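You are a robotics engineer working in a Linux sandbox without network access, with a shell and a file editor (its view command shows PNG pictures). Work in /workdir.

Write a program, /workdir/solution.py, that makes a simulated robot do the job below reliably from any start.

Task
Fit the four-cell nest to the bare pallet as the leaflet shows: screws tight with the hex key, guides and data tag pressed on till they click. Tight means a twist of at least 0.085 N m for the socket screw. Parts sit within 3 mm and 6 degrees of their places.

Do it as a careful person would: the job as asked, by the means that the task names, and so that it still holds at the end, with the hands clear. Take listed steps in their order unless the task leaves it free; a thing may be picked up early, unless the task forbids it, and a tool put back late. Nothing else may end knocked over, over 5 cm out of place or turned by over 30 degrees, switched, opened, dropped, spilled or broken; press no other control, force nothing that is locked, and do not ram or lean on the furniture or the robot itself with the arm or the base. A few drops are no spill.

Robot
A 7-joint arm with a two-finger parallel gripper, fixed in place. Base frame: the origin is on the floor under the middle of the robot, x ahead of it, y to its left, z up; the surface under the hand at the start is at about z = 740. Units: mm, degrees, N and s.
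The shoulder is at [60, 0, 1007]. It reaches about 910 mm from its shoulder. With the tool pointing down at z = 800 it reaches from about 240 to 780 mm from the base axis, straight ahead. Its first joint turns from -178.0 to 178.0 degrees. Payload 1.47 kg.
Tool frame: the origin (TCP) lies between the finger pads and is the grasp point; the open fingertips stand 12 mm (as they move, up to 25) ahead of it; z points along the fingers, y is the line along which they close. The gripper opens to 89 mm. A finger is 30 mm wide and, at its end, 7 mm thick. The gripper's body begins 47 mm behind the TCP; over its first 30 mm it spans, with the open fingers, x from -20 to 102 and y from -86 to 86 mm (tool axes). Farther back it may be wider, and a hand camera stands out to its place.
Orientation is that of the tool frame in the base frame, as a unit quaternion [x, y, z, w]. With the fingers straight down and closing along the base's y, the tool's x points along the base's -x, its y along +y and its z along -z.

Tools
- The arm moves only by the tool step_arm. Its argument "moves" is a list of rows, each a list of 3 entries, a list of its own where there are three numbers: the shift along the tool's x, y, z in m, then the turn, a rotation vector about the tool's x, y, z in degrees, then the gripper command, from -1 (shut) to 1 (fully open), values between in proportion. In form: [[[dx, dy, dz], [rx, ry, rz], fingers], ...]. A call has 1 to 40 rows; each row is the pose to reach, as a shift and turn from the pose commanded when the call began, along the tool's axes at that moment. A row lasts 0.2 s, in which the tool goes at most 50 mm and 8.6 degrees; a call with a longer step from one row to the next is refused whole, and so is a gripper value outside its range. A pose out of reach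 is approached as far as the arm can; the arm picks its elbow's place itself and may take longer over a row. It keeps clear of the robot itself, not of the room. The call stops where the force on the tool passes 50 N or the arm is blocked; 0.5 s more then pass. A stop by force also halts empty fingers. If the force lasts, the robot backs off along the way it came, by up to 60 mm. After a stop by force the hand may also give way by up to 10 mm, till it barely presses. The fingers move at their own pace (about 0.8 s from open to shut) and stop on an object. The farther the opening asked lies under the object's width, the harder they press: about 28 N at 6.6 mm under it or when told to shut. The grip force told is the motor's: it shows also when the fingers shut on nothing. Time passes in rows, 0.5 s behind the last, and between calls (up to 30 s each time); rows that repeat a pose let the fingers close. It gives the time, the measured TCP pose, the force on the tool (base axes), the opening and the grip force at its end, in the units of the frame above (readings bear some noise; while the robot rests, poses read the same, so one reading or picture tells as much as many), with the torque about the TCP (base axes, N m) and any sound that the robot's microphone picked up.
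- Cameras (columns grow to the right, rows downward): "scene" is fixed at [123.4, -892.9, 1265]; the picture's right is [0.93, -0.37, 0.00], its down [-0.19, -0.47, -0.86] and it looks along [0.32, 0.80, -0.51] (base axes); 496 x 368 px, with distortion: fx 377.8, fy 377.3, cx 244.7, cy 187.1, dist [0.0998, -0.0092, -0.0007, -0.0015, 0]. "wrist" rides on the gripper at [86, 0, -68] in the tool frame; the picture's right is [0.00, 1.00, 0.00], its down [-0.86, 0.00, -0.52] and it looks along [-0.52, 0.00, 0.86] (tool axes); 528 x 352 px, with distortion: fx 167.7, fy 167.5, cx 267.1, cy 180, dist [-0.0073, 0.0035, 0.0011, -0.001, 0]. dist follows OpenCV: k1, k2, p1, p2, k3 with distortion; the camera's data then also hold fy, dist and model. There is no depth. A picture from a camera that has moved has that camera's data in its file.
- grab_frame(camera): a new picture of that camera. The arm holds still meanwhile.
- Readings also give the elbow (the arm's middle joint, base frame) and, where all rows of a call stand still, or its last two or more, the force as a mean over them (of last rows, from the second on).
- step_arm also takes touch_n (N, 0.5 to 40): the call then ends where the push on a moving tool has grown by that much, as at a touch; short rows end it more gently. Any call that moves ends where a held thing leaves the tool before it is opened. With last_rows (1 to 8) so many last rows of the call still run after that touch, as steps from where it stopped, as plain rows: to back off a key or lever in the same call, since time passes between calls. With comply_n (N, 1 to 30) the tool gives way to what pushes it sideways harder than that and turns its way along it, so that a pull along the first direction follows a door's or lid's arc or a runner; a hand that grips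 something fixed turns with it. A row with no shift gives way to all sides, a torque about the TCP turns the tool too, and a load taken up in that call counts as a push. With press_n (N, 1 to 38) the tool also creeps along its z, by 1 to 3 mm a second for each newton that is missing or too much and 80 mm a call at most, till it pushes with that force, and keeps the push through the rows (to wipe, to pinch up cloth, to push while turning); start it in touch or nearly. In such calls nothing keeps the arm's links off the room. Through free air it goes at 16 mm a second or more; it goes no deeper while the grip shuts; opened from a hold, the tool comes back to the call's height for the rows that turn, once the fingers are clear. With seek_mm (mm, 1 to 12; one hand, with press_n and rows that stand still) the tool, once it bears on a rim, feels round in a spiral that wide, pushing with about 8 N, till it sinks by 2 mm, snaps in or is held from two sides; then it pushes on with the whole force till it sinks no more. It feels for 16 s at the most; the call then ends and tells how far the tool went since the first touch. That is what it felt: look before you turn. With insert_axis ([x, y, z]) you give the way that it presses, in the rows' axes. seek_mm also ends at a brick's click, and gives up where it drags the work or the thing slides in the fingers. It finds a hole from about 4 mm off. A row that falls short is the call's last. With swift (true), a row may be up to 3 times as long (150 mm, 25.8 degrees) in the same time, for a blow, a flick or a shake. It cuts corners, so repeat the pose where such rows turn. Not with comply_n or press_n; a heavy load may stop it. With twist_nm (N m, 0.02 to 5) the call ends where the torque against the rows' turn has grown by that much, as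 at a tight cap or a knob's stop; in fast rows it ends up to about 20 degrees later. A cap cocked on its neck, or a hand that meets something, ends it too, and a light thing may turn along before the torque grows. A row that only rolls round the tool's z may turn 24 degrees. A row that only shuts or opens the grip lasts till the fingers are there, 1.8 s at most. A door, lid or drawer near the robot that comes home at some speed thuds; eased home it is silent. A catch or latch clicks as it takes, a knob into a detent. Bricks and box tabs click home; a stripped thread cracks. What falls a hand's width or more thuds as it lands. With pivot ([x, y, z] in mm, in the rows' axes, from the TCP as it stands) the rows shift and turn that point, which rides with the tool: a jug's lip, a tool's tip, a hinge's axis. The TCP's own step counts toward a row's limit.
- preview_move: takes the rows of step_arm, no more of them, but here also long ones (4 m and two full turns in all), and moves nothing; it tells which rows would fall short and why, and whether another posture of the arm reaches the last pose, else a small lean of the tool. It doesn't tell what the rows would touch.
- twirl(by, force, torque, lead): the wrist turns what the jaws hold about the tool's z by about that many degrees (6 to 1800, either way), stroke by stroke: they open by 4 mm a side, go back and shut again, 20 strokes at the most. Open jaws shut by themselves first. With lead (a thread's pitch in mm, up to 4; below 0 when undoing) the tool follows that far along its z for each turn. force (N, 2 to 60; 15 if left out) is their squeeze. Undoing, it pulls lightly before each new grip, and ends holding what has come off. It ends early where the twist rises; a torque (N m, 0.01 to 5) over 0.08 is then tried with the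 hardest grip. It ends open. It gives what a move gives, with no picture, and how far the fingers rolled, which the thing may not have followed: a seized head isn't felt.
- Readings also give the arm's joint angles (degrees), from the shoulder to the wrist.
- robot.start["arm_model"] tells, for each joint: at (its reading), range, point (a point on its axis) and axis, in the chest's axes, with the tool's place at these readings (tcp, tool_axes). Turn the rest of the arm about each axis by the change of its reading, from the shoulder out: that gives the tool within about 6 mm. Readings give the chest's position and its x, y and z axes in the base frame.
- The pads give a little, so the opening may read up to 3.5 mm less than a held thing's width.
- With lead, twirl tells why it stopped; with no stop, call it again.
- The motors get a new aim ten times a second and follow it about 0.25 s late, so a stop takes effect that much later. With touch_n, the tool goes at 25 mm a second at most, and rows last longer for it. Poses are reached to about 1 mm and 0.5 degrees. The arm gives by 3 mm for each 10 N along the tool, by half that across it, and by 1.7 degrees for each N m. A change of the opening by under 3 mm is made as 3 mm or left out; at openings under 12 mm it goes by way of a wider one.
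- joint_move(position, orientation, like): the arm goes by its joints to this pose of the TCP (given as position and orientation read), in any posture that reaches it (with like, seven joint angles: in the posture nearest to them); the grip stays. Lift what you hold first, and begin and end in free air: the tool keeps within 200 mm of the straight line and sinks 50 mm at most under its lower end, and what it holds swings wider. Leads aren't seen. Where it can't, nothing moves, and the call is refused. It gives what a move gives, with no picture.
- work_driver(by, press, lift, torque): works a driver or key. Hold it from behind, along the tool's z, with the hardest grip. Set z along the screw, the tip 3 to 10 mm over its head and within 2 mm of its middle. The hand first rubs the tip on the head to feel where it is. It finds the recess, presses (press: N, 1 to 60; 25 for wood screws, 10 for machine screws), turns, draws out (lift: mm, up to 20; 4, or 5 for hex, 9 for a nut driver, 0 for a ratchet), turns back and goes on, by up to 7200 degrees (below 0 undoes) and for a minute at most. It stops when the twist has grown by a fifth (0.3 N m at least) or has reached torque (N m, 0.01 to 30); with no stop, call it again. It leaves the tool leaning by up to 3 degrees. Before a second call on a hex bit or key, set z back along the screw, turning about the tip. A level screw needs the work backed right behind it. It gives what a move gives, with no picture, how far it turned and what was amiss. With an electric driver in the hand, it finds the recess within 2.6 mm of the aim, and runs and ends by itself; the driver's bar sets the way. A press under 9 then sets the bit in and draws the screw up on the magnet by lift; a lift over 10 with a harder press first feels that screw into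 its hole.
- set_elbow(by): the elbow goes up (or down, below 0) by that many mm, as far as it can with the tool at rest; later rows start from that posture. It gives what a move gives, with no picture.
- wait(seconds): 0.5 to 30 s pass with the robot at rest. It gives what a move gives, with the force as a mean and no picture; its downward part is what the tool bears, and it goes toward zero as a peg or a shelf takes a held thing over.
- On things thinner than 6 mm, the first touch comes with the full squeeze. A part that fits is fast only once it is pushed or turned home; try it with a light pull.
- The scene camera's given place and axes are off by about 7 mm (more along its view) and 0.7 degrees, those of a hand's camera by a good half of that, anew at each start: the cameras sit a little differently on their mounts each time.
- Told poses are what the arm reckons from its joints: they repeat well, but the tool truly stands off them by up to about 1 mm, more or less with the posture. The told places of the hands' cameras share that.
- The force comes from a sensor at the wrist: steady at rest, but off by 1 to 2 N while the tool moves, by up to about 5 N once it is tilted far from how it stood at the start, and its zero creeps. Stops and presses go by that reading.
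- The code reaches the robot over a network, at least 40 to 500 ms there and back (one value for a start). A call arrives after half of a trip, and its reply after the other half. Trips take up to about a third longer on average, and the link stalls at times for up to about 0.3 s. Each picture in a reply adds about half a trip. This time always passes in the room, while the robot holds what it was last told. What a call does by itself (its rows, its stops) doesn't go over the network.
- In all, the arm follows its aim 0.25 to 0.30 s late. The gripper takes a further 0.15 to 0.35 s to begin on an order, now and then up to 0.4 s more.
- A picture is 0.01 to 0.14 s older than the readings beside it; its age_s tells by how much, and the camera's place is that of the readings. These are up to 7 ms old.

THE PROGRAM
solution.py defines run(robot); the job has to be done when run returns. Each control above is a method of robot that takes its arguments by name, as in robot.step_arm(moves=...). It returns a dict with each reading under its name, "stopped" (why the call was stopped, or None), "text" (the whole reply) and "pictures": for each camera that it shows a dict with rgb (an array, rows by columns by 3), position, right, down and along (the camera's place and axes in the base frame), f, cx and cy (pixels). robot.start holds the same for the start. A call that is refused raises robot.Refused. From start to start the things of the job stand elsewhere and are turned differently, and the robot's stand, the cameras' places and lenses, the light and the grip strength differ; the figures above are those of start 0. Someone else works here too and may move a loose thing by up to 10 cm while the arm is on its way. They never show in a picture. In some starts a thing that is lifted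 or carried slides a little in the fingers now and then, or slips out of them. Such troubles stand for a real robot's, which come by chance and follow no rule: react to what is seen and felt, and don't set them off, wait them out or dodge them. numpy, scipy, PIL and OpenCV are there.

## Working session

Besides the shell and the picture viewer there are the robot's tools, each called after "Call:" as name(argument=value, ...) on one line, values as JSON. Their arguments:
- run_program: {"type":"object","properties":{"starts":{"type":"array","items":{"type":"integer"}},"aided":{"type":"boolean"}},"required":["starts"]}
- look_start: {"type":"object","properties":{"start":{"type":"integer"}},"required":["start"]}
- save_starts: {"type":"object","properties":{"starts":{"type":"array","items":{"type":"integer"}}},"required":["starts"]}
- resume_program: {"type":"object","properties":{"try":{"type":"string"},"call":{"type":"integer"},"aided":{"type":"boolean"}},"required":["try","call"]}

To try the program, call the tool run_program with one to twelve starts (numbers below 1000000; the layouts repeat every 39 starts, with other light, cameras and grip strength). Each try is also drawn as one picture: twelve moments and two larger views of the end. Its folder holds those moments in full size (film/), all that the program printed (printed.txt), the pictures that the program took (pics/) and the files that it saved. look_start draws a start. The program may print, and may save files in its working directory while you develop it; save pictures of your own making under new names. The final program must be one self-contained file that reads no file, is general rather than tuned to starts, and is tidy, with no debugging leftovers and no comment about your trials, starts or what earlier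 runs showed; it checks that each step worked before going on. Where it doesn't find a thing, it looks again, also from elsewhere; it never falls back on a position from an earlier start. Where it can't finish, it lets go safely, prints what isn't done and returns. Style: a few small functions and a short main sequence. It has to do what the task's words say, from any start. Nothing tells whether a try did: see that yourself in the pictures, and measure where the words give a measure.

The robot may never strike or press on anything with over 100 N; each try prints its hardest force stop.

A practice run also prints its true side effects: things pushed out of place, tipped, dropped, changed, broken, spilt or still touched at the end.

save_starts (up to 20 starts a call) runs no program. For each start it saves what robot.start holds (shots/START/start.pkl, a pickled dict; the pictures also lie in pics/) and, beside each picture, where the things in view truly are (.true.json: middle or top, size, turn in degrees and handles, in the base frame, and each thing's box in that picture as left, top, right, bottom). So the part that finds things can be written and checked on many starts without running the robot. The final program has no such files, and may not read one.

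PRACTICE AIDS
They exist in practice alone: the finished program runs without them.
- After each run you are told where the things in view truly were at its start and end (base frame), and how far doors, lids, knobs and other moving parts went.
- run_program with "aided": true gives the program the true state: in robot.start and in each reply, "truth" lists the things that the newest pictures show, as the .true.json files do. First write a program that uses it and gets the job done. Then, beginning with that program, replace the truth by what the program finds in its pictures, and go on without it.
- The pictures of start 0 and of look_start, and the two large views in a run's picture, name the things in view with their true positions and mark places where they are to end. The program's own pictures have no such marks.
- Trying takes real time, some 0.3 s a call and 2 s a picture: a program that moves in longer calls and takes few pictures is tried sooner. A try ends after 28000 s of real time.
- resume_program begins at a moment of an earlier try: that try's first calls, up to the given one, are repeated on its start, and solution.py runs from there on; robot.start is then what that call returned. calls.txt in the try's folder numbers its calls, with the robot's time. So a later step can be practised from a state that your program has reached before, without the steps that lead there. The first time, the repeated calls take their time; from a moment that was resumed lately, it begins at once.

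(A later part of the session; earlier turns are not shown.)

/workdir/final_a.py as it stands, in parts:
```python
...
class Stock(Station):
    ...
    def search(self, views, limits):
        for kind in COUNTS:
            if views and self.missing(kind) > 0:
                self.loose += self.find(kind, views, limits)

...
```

```bash
cd /workdir && cat src/k_job.py src/z_main.py
```

```text
# ---------------------------------------------------------------- the job

ATTEMPTS = 30
KEY_REACH = 98.0        # from the TCP to the tip of the held key
KEY_PRESS = 5.2         # N
TIGHT = 0.15            # N m
FIRST_ROLL = -160.0     # the wrist's angle at the start of a stroke
STROKE = np.r_[0, 0, 0, np.linspace(0, 307, 14)]    # five flats of the key, and its play in the socket
STROKES = 28
SOCKET_AIMS = [apply(turn(Z * side), (reach, 0, 0)) for reach, sides in
               ((0, [0, 0]), (1.2, [0, 120, 240, 60, 180, 300]), (0, [0]), (2.2, range(30, 360, 45))) for side in sides]
STAGING_SPOTS = [(-165, -70), (-165, 70), (150, -85), (150, 85)]
RAIL_SPOTS = [(0, 0), (-150, -45), (150, -45), (-198, -70), (-198, 70), (198, -70), (-150, -99), (150, -99)]
SPARE_SPOTS = [(x, y) for x in (-290, -370) for y in (-130, -40, 50)] + [(x, -185) for x in range(-200, 401, 100)]


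@dataclass(eq=False)
class Slot:
    """A place where a part belongs."""
    kind: Kind
    pose: np.ndarray
    entry: float            # how far above it the part meets its holes or pins
    needs_click: bool = False
    play: float = 5.5       # by how much the part may lean
    suspect: bool = False   # a screw did not go in: a dropped one may be in it already

    def goals(self):
        """Poses to let the part go in, and their costs; a screw may slide down the rest of the way."""
        heights = {0: 0.0, 7: 0.2, 11: 0.5, 15: 1.2} if self.kind is SCREW else {0: 0.0}
        poses = [alike(self.kind, raised(self.pose, height)) for height in heights]
        return np.vstack(poses), np.repeat(list(heights.values()), len(poses[0]))

    def holds(self, part):
        """Whether the part sits in the slot; the key may lean and spin a little."""
        foot = (0, 0, self.kind.points[:, 2].min())
        lean, spin = (angle_between(part.pose[:3, i], self.pose[:3, i]) for i in (2, 0))
        spin = 0 if self.kind.is_round else min(spin, 180 - spin) / (3 if self.kind is KEY else 1)
        return (part.kind is self.kind and part.match > 0.45 and max(lean, spin) < self.play
                and distance(apply(part.pose, foot), apply(self.pose, foot)) < 2.2)


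def good_rests(kind):
    return [rest for rest in kind.rests if rest is not INVERTED]


def righting_turns(rail):
    """Turns that stand a rail on an edge, from which it tips a quarter turn nearer to upright."""
    up = rail.pose[2, 2]
    return [UPRIGHT] if up > 0.8 else [42 * X, -42 * X] if up > -0.7 else [118 * X, -118 * X]


class Job(Handler):
    """The steps of the job."""

    def __init__(self, arm):
        super().__init__(arm)
        self.pushes = []

    def slots(self, kind, spots, level, entry, needs_click=False):
        return [Slot(kind, self.pallet @ pose((x, y, level + kind.seat)), entry, needs_click) for x, y in spots]

    def persist(self, step, *arguments):
        """Repeat a step till it tells that it is done. A fit that the pictures leave open fails with a ValueError."""
        for _ in range(ATTEMPTS):
            self.tried = None
            try:
                if step(*arguments):
                    return
            except (Trouble, ValueError) as trouble:
                print('trying again:', trouble)
                if self.tried is not None and not isinstance(trouble, Dropped):
                    self.failures.append(self.tried)
                self.recover(trouble)
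        raise Stuck('many attempts have failed')

    def put_back(self):
        """Lay a part that is still held down where it came from, or failing that on a free spot."""
        arm = self.arm
        for _ in range(2):
            try:
                return arm.load and self.lay_down(self.taken_by.start, self.taken_by.joints[0])
            except Dropped:
                raise
            except Trouble as trouble:
                print('while putting back:', trouble)
                arm.rise(APPROACH, stride=15)
        self.set_aside()

    def set_aside(self):
        """Lay the held part down on a free spot, as the present hold allows."""
        arm, kind = self.arm, self.arm.load.kind
        attitudes = [rotation_between(self.pallet, self.taken_by.start)] * (kind is not KEY)
        poses = self.resting_poses(arm.load, STAGING_SPOTS + SPARE_SPOTS, kind.rests + attitudes, spin=15)
        tools = poses @ inverse(arm.load.pose)
        tilts = angle_between(tools[:, :3, 2], -Z)
        poses, tools, tilts = poses[tilts < 72], tools[tilts < 72], tilts[tilts < 72]
        if len(poses):
            joints, strain = arm.model.solve(tools)
            costs = strain + self.scene().penalty(hand_boxes(arm.width, arm.width + 8), tools) + tilts / 30
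            if np.isfinite(costs.min()):
                return self.lay_down(poses[costs.argmin()], joints[costs.argmin()])
        raise Trouble(f'there is no place to put the {kind.name} down')

    def recover(self, trouble):
        """Get the hand clear and empty, and find what has been dropped."""
        arm = self.arm
        for _ in range(0 if self.leaflet is None else 2):
            try:
                place = arm.tool[:3, 3]
                if arm.clearance(arm.joints[None], self.obstacles())[0] < 20:
                    arm.rise(APPROACH, stride=15)
                if isinstance(trouble, Dropped):
                    self.look_for_missing(place)
                return self.put_back()
            except (Trouble, ValueError) as further:
                print('while recovering:', further)
                trouble = further

    def withdraw(self):
        """Put down what is still held, or failing that let go of it just over the bench, and take the hand away."""
        arm = self.arm
        with contextlib.suppress(Trouble):
            self.put_back()
        with contextlib.suppress(Trouble):
            if arm.load is not None:
                arm.move(raised(arm.aim, self.bench_top - arm.aim[2, 3]), stride=10, touch=3)
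                self.let_go()
        with contextlib.suppress(Trouble):
            arm.rise(100)

    def resting_poses(self, part, spots, turns, spin=180):
        """Poses with the given turns in which the part can be laid down on those of the spots that are free."""
        kind, supports, poses = part.kind, self.supports(), []
        places = apply(self.pallet, [(x, y, 0) for x, y in spots])
        places[:, 2] = supports.top(places)
        core = np.clip(0.8 * kind.points, [-18, -50, -50], [18, 50, 50])
        rests = np.array([turn(Z * yaw) @ rest for yaw in range(0, 360, 30) for rest in kind.laid(turns)])
        for place in places[np.isfinite(places[:, 2])]:
            laid = pose(place, self.pallet[:3, :3]) @ rests
            free = kind.boxes.at(laid).gap(self.obstacles(part).above(place[2] + 1.5)) > 13
            poses += [alike(kind, T, spin) for T in laid[free] if supports.top(apply(T, core)).min() > place[2] - 1]
        return np.vstack([np.zeros((0, 4, 4))] + poses)

    def plan(self, part, goals, *without, **options):
        starts = (alike(part.kind, part.pose), 0)
        return plan_move(self.arm.model, part.kind, starts, goals, self.scene(part, *without), **options)

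    def move_part(self, part, plan):
        self.take(part, plan)
        self.lay_down(plan.goal, plan.joints[1])

    def plan_to_rest(self, part, spots, turns, *without):
        poses = self.resting_poses(part, spots, turns)
        return self.plan(part, (poses, 0), *without, firm=False) if len(poses) else None

    def plan_staging(self, part, slot):
        """A move that lays the part down so that it can be taken to its slot from there, or None."""
        def onward(poses):
            return plan_move(self.arm.model, part.kind, (poses, 0), slot.goals(), self.scene(part))

        if part.kind is RAIL:
            return self.plan_to_rest(part, RAIL_SPOTS + SPARE_SPOTS, righting_turns(part))
        ways = []
        for rest in good_rests(part.kind):
            poses = self.resting_poses(part, STAGING_SPOTS + SPARE_SPOTS[:3], [rest])
            first = self.plan(part, (poses, 0), firm=False) if len(poses) else None
            second = first and onward(alike(part.kind, first.goal))
            if first and not second:
                second = onward(poses)
                better = second and self.plan(part, (alike(part.kind, second.start), 0), firm=False)
                if not better:
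                    ways.append((np.random.uniform(20, 30) + 5 * (second is None), first))
                first = better
            if first:
                ways.append((first.cost + second.cost, first))
        return min(ways, key=lambda way: way[0], default=(0, None))[1]

    def clear_away(self, part):
        """Move a part that is in the way to a spare spot. Returns whether there was a way."""
        if part.is_standing_key():
            self.fit(max(self.key_holes(), key=lambda hole: distance(hole.pose[:3, 3], part.place)))
            return True
        part = self.inspect(part)
        plan = self.plan_to_rest(part, SPARE_SPOTS, good_rests(part.kind))
        if plan:
            self.move_part(part, plan)
        return plan is not None

    def rearrange(self, part, slot):
        """Do one thing towards being able to take the part to its slot."""
        plan = self.plan_staging(part, slot)
        if plan is not None:
            return self.move_part(part, plan)
        gaps = {other: other.boxes().gap(part.boxes(), 90.0) for other in self.loose if other is not part}
        neighbours = sorted((other for other in gaps if gaps[other] < 90), key=gaps.get)
        for other in neighbours[:3]:
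            if self.plan_to_rest(part, STAGING_SPOTS, good_rests(part.kind), other) and self.clear_away(other):
                return
        push = plan_push(self.arm.model, part, heading(self.pallet[:3, 0]), self.scene(part), self.pushes)
        if push is not None:
            self.pushes.append(push)
            return self.shove(part, push)
        if not any(map(self.clear_away, neighbours)):
            if part in self.loose:
                self.doubt(part)
            raise Trouble(f'there is no way to take the {part.kind.name}')

    def choose(self, slot):
        """The loose part that is easiest to take to the slot."""
        if not any(part.kind is slot.kind for part in self.loose):
            self.look_for_missing(slot.pose[:3, 3], slot.kind)
        parts = [part for part in self.loose if part.kind is slot.kind]
        if not parts:
            self.gone = []
            raise Trouble(f'no {slot.kind.name} is to be seen')
        best, limit = min(parts, key=lambda part: distance(part.place, self.arm.tool[:3, 3])), np.inf
        for part in parts if len(parts) > 1 else []:
            plan = self.plan(part, slot.goals(), limit=limit)
            if plan is not None:
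                best, limit = part, plan.cost
        return best

    def advance(self, slot):
        """Do one thing towards filling the slot. Returns whether it is filled."""
        kind = slot.kind
        self.put_back()
        for part in self.loose:
            if slot.holds(part):
                return self.settle_in(slot, part)
        if slot.suspect:
            slot.suspect = False
            return self.settle_in(slot, None)
        room = kind.boxes.at(slot.pose).grown(2) + kind.boxes.at(raised(slot.pose, slot.entry)).grown(2)
        for part in self.loose:
            if part.kind is not kind and part.boxes().gap(room) < 0:
                self.clear_away(part)
                return False
        in_slot = [part for part in self.loose if part.kind is kind and part.boxes().gap(room) < 0]
        part = self.inspect(in_slot[0] if in_slot else self.choose(slot))
        plan = self.plan(part, slot.goals())
        if plan is None:
            self.rearrange(part, slot)
            return False
        self.take(part, plan)
        clicks = self.arm.clicks
        if not self.insert(plan.goal, plan.joints[1], slot.entry - (plan.goal[2, 3] - slot.pose[2, 3])):
            slot.suspect = kind is SCREW
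            raise Trouble(f'the {kind.name} does not go in')
        slot.needs_click &= self.arm.clicks == clicks
        self.let_go()
        return self.settle_in(slot, None)

    def settle_in(self, slot, known):
        """See that the part sits in the slot, and press it home where it has to click."""
        arm = self.arm
        part = Part(slot.kind, slot.pose)
        self.loose = [other for other in self.loose if other is not known] + [part]
        if slot.needs_click:
            clicks = arm.clicks
            self.press_home(part, 35)
            slot.needs_click = arm.clicks == clicks
        seen = self.fit_near(part, [arm.look()])
        if not slot.holds(seen):
            seen = self.fit_near(part, self.close_views(part.place, self.obstacles(), self.blockers(part)))
        if not slot.holds(seen):
            self.look_round(part.place, self.blockers(part))
            return False
        if slot.kind is KEY:
            part.pose = seen.pose
        elif not slot.needs_click:
            self.loose.remove(part)
            self.fitted.append(part)
        return not slot.needs_click

    def fit(self, slot):
        self.persist(self.advance, slot)

    def key_stand(self):
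        return Slot(KEY, self.rack @ KEY_STAND, STAND_DEPTH)

    def key_holes(self):
        """The small holes of the rack, in which the key can stand for a while."""
        return [Slot(KEY, self.rack @ pose((x, y, 0)) @ KEY_STAND, 14, play=12)
                for x, y, _, radius in RACK_DOTS if radius < 3.5]

    def plan_driving(self, key, start, goal):
        """The plan to take the key deep in the fingers and in line with them."""
        leans = np.array([0 * X, 2 * X, -2 * X, 2 * Y, -2 * Y] * 2)
        holds = np.array([pose((0, 0, KEY_TIP[2] + KEY_REACH)) @ tool_axes(side) @ turn(lean)
                          for side, lean in zip(np.repeat((0, 180), 5), leans)])
        joints, strain = self.arm.model.solve(raised(start @ holds, APPROACH))
        costs = strain + distance(leans, 0) + self.scene(key).penalty(hand_boxes(18, 33), start @ holds)
        i = costs.argmin()
        return Plan(costs[i], 18, 33, start, goal, holds[i], (joints[i], joints[i]), True)

    def take_key(self):
        """Take the key for driving: from its stand or, where that is too far off, by way of a nearer hole."""
        places = [self.key_stand()] + self.key_holes()
        key = self.choose(places[0])
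        place = min(places, key=lambda slot: self.plan_driving(key, slot.pose, slot.pose).cost
                    + 2 * (slot is not places[0]) + 3 * (not slot.holds(key)))
        if not place.holds(key):
            self.fit(place)
        key = self.inspect(self.choose(place))
        if not place.holds(key):
            raise Trouble('the key does not stand in its place')
        self.take(key, self.plan_driving(key, key.pose, place.pose))
        self.taken_by.start = place.pose

    def key_tip(self):
        """Where the tip of the held key is in the tool's frame. A key that has shifted much has to be taken anew."""
        self.check_hold()
        tip = apply(self.arm.load.pose, KEY_TIP)
        if abs(tip[0]) > 5 or not -6 < tip[2] - KEY_REACH < 9:
            raise Trouble('the key has shifted in the fingers')
        return tip

    def is_tight(self, tip, free_twist):
        """Turn the key on slowly and read the twist, then ease it."""
        arm = self.arm
        for _ in range(4):
            arm.rub([arm.aim @ turn(Z * roll) for roll in (4, 8, 9, 9)], KEY_PRESS, pivot=tip.tolist())
            twist = arm.twist - free_twist
            if twist > TIGHT:
                break
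        for _ in range(8):
            if arm.twist - free_twist > 0.03:
                arm.move(arm.aim @ turn(-Z * 4))
        return twist > TIGHT

    def tighten(self, slot):
        """Turn the screw of a slot in with the key, stroke by stroke, till it is tight."""
        arm = self.arm
        if arm.load is None:
            self.take_key()
        over = pose(apply(slot.pose, (0, 0, 17)) + KEY_REACH * Z) @ tool_axes(0)
        (joints,), _ = arm.model.solve(raised(over, 30))
        over, joints[6] = over @ turn(Z * (FIRST_ROLL - joints[6])), FIRST_ROLL
        self.hover(over, joints, 30)
        free_twist, aims, lowest = arm.twist, itertools.cycle(SOCKET_AIMS), np.inf
        aim = next(aims)
        for count in range(STROKES):
            tip = self.key_tip()
            on_head = pose(aim) @ over @ pose(KEY_REACH * Z - tip)
            arm.move(raised(on_head, 3), stride=10)
            stroke = [arm.aim @ turn(Z * roll) for roll in STROKE]
            stopped = arm.rub(stroke, KEY_PRESS, twist_nm=TIGHT, pivot=tip.tolist())
            tight = stopped and self.is_tight(tip, free_twist)
            height = arm.tool[2, 3] - on_head[2, 3]
            arm.move(raised(arm.aim, 6), raised(arm.aim, 30 - height), stride=10)
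            if tight:
                screw = min(self.fitted, key=lambda part: distance(part.place, slot.pose[:3, 3]))
                screw.pose = raised(slot.pose, -SCREW_RISE)
                return True
            if count >= 5 and height > lowest - 0.3:
                aim = next(aims)
            lowest = min(lowest, height) if count >= 4 else np.inf
            arm.swing(arm.joints, joints, raised(over, 30))
        raise Trouble('the screw does not get tight')


def steps(job):
    """The leaflet's steps in their order: what each is called, the job's method for it and what that works on."""
    rails = job.slots(RAIL, RAIL_PLACES, 0, DOWEL_HEIGHT)
    screws = job.slots(SCREW, SCREW_HOLES, RAIL_HEIGHT + SCREW_RISE, 23)
    rest = (job.slots(GUIDE, GUIDE_PLACES, 0, 10, needs_click=True) + job.slots(POST, POST_HOLES, RAIL_HEIGHT, 12)
            + job.slots(PEG, [FOUR_CELL_HOLE], 0, 12) + job.slots(TAG, [TAG_STUD], 0, 8, needs_click=True))
    return ([(f'fit a {slot.kind.name}', job.advance, slot) for slot in rails + screws]
            + [('tighten a screw', job.tighten, slot) for slot in screws]
            + [('put the key back', job.advance, job.key_stand())]
            + [(f'fit a {slot.kind.name}', job.advance, slot) for slot in rest]
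            + [('see that the key is in its stand', job.advance, job.key_stand())])


def run(robot):
    job, left = Job(Arm(robot)), None
    try:
        job.persist(job.set_up)
        left = steps(job)
        while left:
            job.persist(*left[0][1:])
            left.pop(0)
        print('the nest is fitted')
    except Stuck as reason:
        print(f'{reason}; not done:', 'all of the job' if left is None else ', '.join(name for name, *_ in left))
    job.withdraw()
```

```bash
cd /workdir && ls runs/047_start1004/film && cat runs/047_start1004/pics/990_wrist.json && for s in 1003 1004 1005 1009; do ls runs/047_start$s/pics/*.png | sed 's/.*\///' | sort -n | tail -12 | tr '\n' ' '; echo; done; tail -5 runs/047_start1004/calls.txt | cut -c1-200
```

```text
00_0s.png
01_52s.png
02_131s.png
03_210s.png
04_327s.png
05_575s.png
06_977s.png
07_1202s.png
08_1483s.png
09_1831s.png
10_2377s.png
11_2795s.png
{"position": [435.5, -431.2, 891.6], "right": [-0.9991, -0.0429, -0.0019], "down": [-0.0378, 0.8563, 0.5152], "along": [-0.0204, 0.5148, -0.8571], "f": 167.7, "cx": 267.1, "cy": 180.0, "fy": 167.5, "dist": [-0.0073, 0.0035, 0.0011, -0.001, 0], "model": "radial", "age_s": 0.022}899_wrist.png 919_wrist.png 921_wrist.png 925_wrist.png 944_wrist.png 947_wrist.png 949_wrist.png 952_wrist.png 976_wrist.png 977_wrist.png 980_wrist.png 982_wrist.png 
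1153_wrist.png 1156_wrist.png 1158_wrist.png 1162_wrist.png 1180_wrist.png 1183_wrist.png 1185_wrist.png 1188_wrist.png 1218_wrist.png 1219_wrist.png 1221_wrist.png 1223_wrist.png 
1005_wrist.png 1008_wrist.png 1010_wrist.png 1014_wrist.png 1032_wrist.png 1036_wrist.png 1039_wrist.png 1042_wrist.png 1067_wrist.png 1068_wrist.png 1070_wrist.png 1073_wrist.png 
967_wrist.png 970_wrist.png 973_wrist.png 977_wrist.png 992_wrist.png 996_wrist.png 999_wrist.png 1004_wrist.png 1030_wrist.png 1031_wrist.png 1034_wrist.png 1037_wrist.png 
1150 2788.1 s joint_move
1151 2788.6 s grab_frame
1152 2792.3 s joint_move
1153 2792.9 s grab_frame
1154 2795.2 s step_arm
```

```bash
cd /workdir && mkdir -p v && cat > endview.py <<'EOF'
import sys, glob, re, cv2, numpy as np
# montage of the last wrist pictures of some tries
rows=[]
for d in sys.argv[2:]:
    fs=sorted(glob.glob(f'runs/{d}/pics/*_wrist.png'), key=lambda f:int(re.search(r'/(\d+)_wrist',f).group(1)))
    pick=[fs[i] for i in eval(sys.argv[1])]
    ims=[]
    for f in pick:
        im=cv2.imread(f); cv2.putText(im,d[4:]+' '+f.split('/')[-1][:-10],(5,18),0,0.6,(0,0,255),2); ims.append(im)
    rows.append(np.hstack(ims))
cv2.imwrite('v/a.png',np.vstack(rows))
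EOF
python3 endview.py "[-5,-4,-3]" 047_start1003 047_start1004 047_start1005 047_start1009
```

```text
(no output)
```

View /workdir/v/a.png

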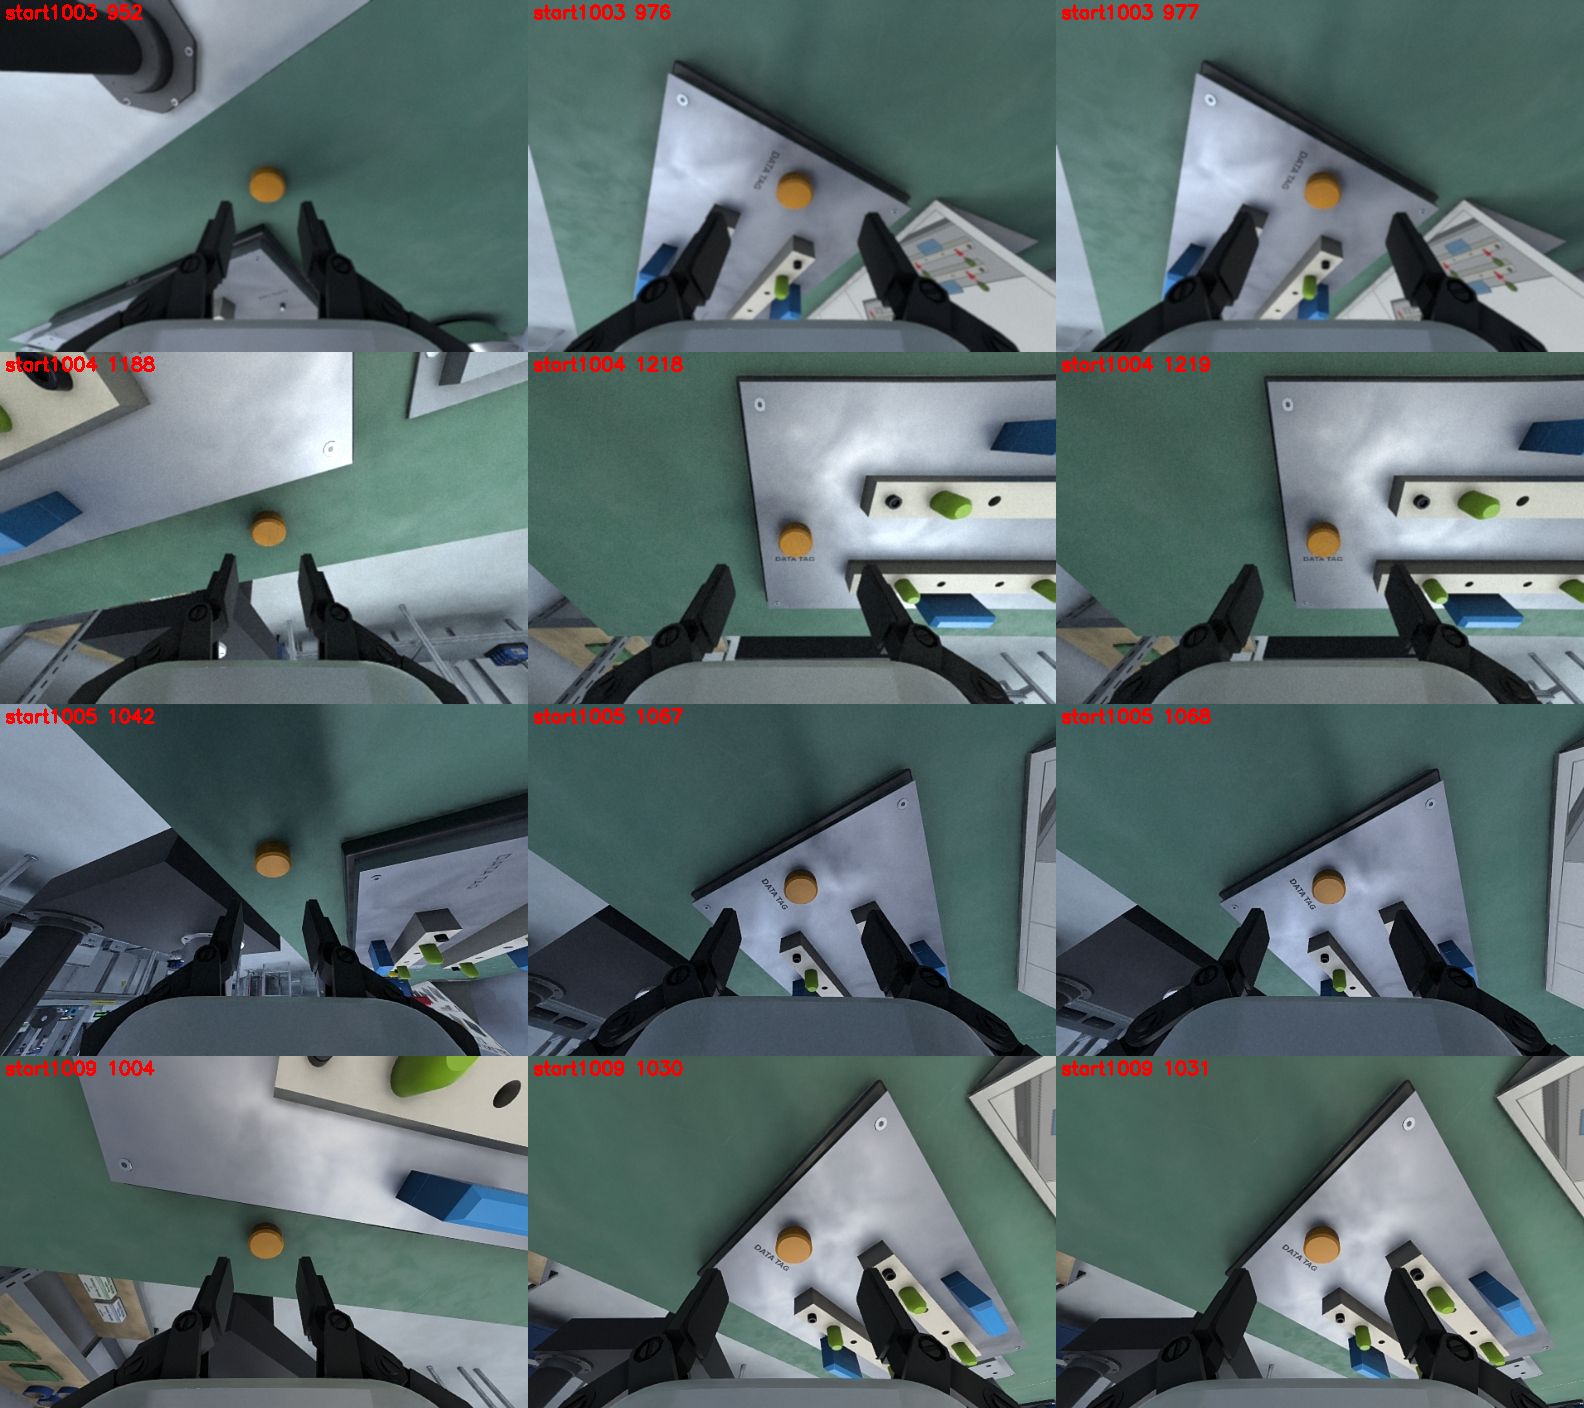

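```bash
cd /workdir && cat > endview.py <<'EOF'
import sys, glob, re, cv2, numpy as np
# of the late wrist pictures of each try, those that show the most green and blue blobs
rows=[]
for d in sys.argv[1:]:
    fs=sorted(glob.glob(f'runs/{d}/pics/*_wrist.png'), key=lambda f:int(re.search(r'/(\d+)_wrist',f).group(1)))[-28:]
    sc=[]
    for i,f in enumerate(fs):
        im=cv2.imread(f); h=cv2.cvtColor(im,cv2.COLOR_BGR2HSV)
        g=((h[...,0]>30)&(h[...,0]<52)&(h[...,1]>130)&(h[...,2]>50)).astype(np.uint8)
        b=((h[...,0]>98)&(h[...,0]<114)&(h[...,1]>150)&(h[...,2]>50)).astype(np.uint8)
        n=sum(min(m,int((cv2.connectedComponentsWithStats(x)[2][1:,4]>60).sum())) for x,m in((g,4),(b,2)))
        sc.append(n+i*0.02+min(g.sum(),4000)/4000)
    pick=[fs[i] for i in sorted(np.argsort(sc)[-3:])]
    ims=[]
    for f in pick:
        im=cv2.imread(f); cv2.putText(im,d[4:]+' '+f.split('/')[-1][:-10],(5,18),0,0.6,(0,0,255),2); ims.append(im)
    rows.append(np.hstack(ims))
cv2.imwrite('v/a.png',np.vstack(rows))
EOF
python3 endview.py 047_start1003 047_start1004 047_start1005 047_start1009
```

```text
(no output)
```

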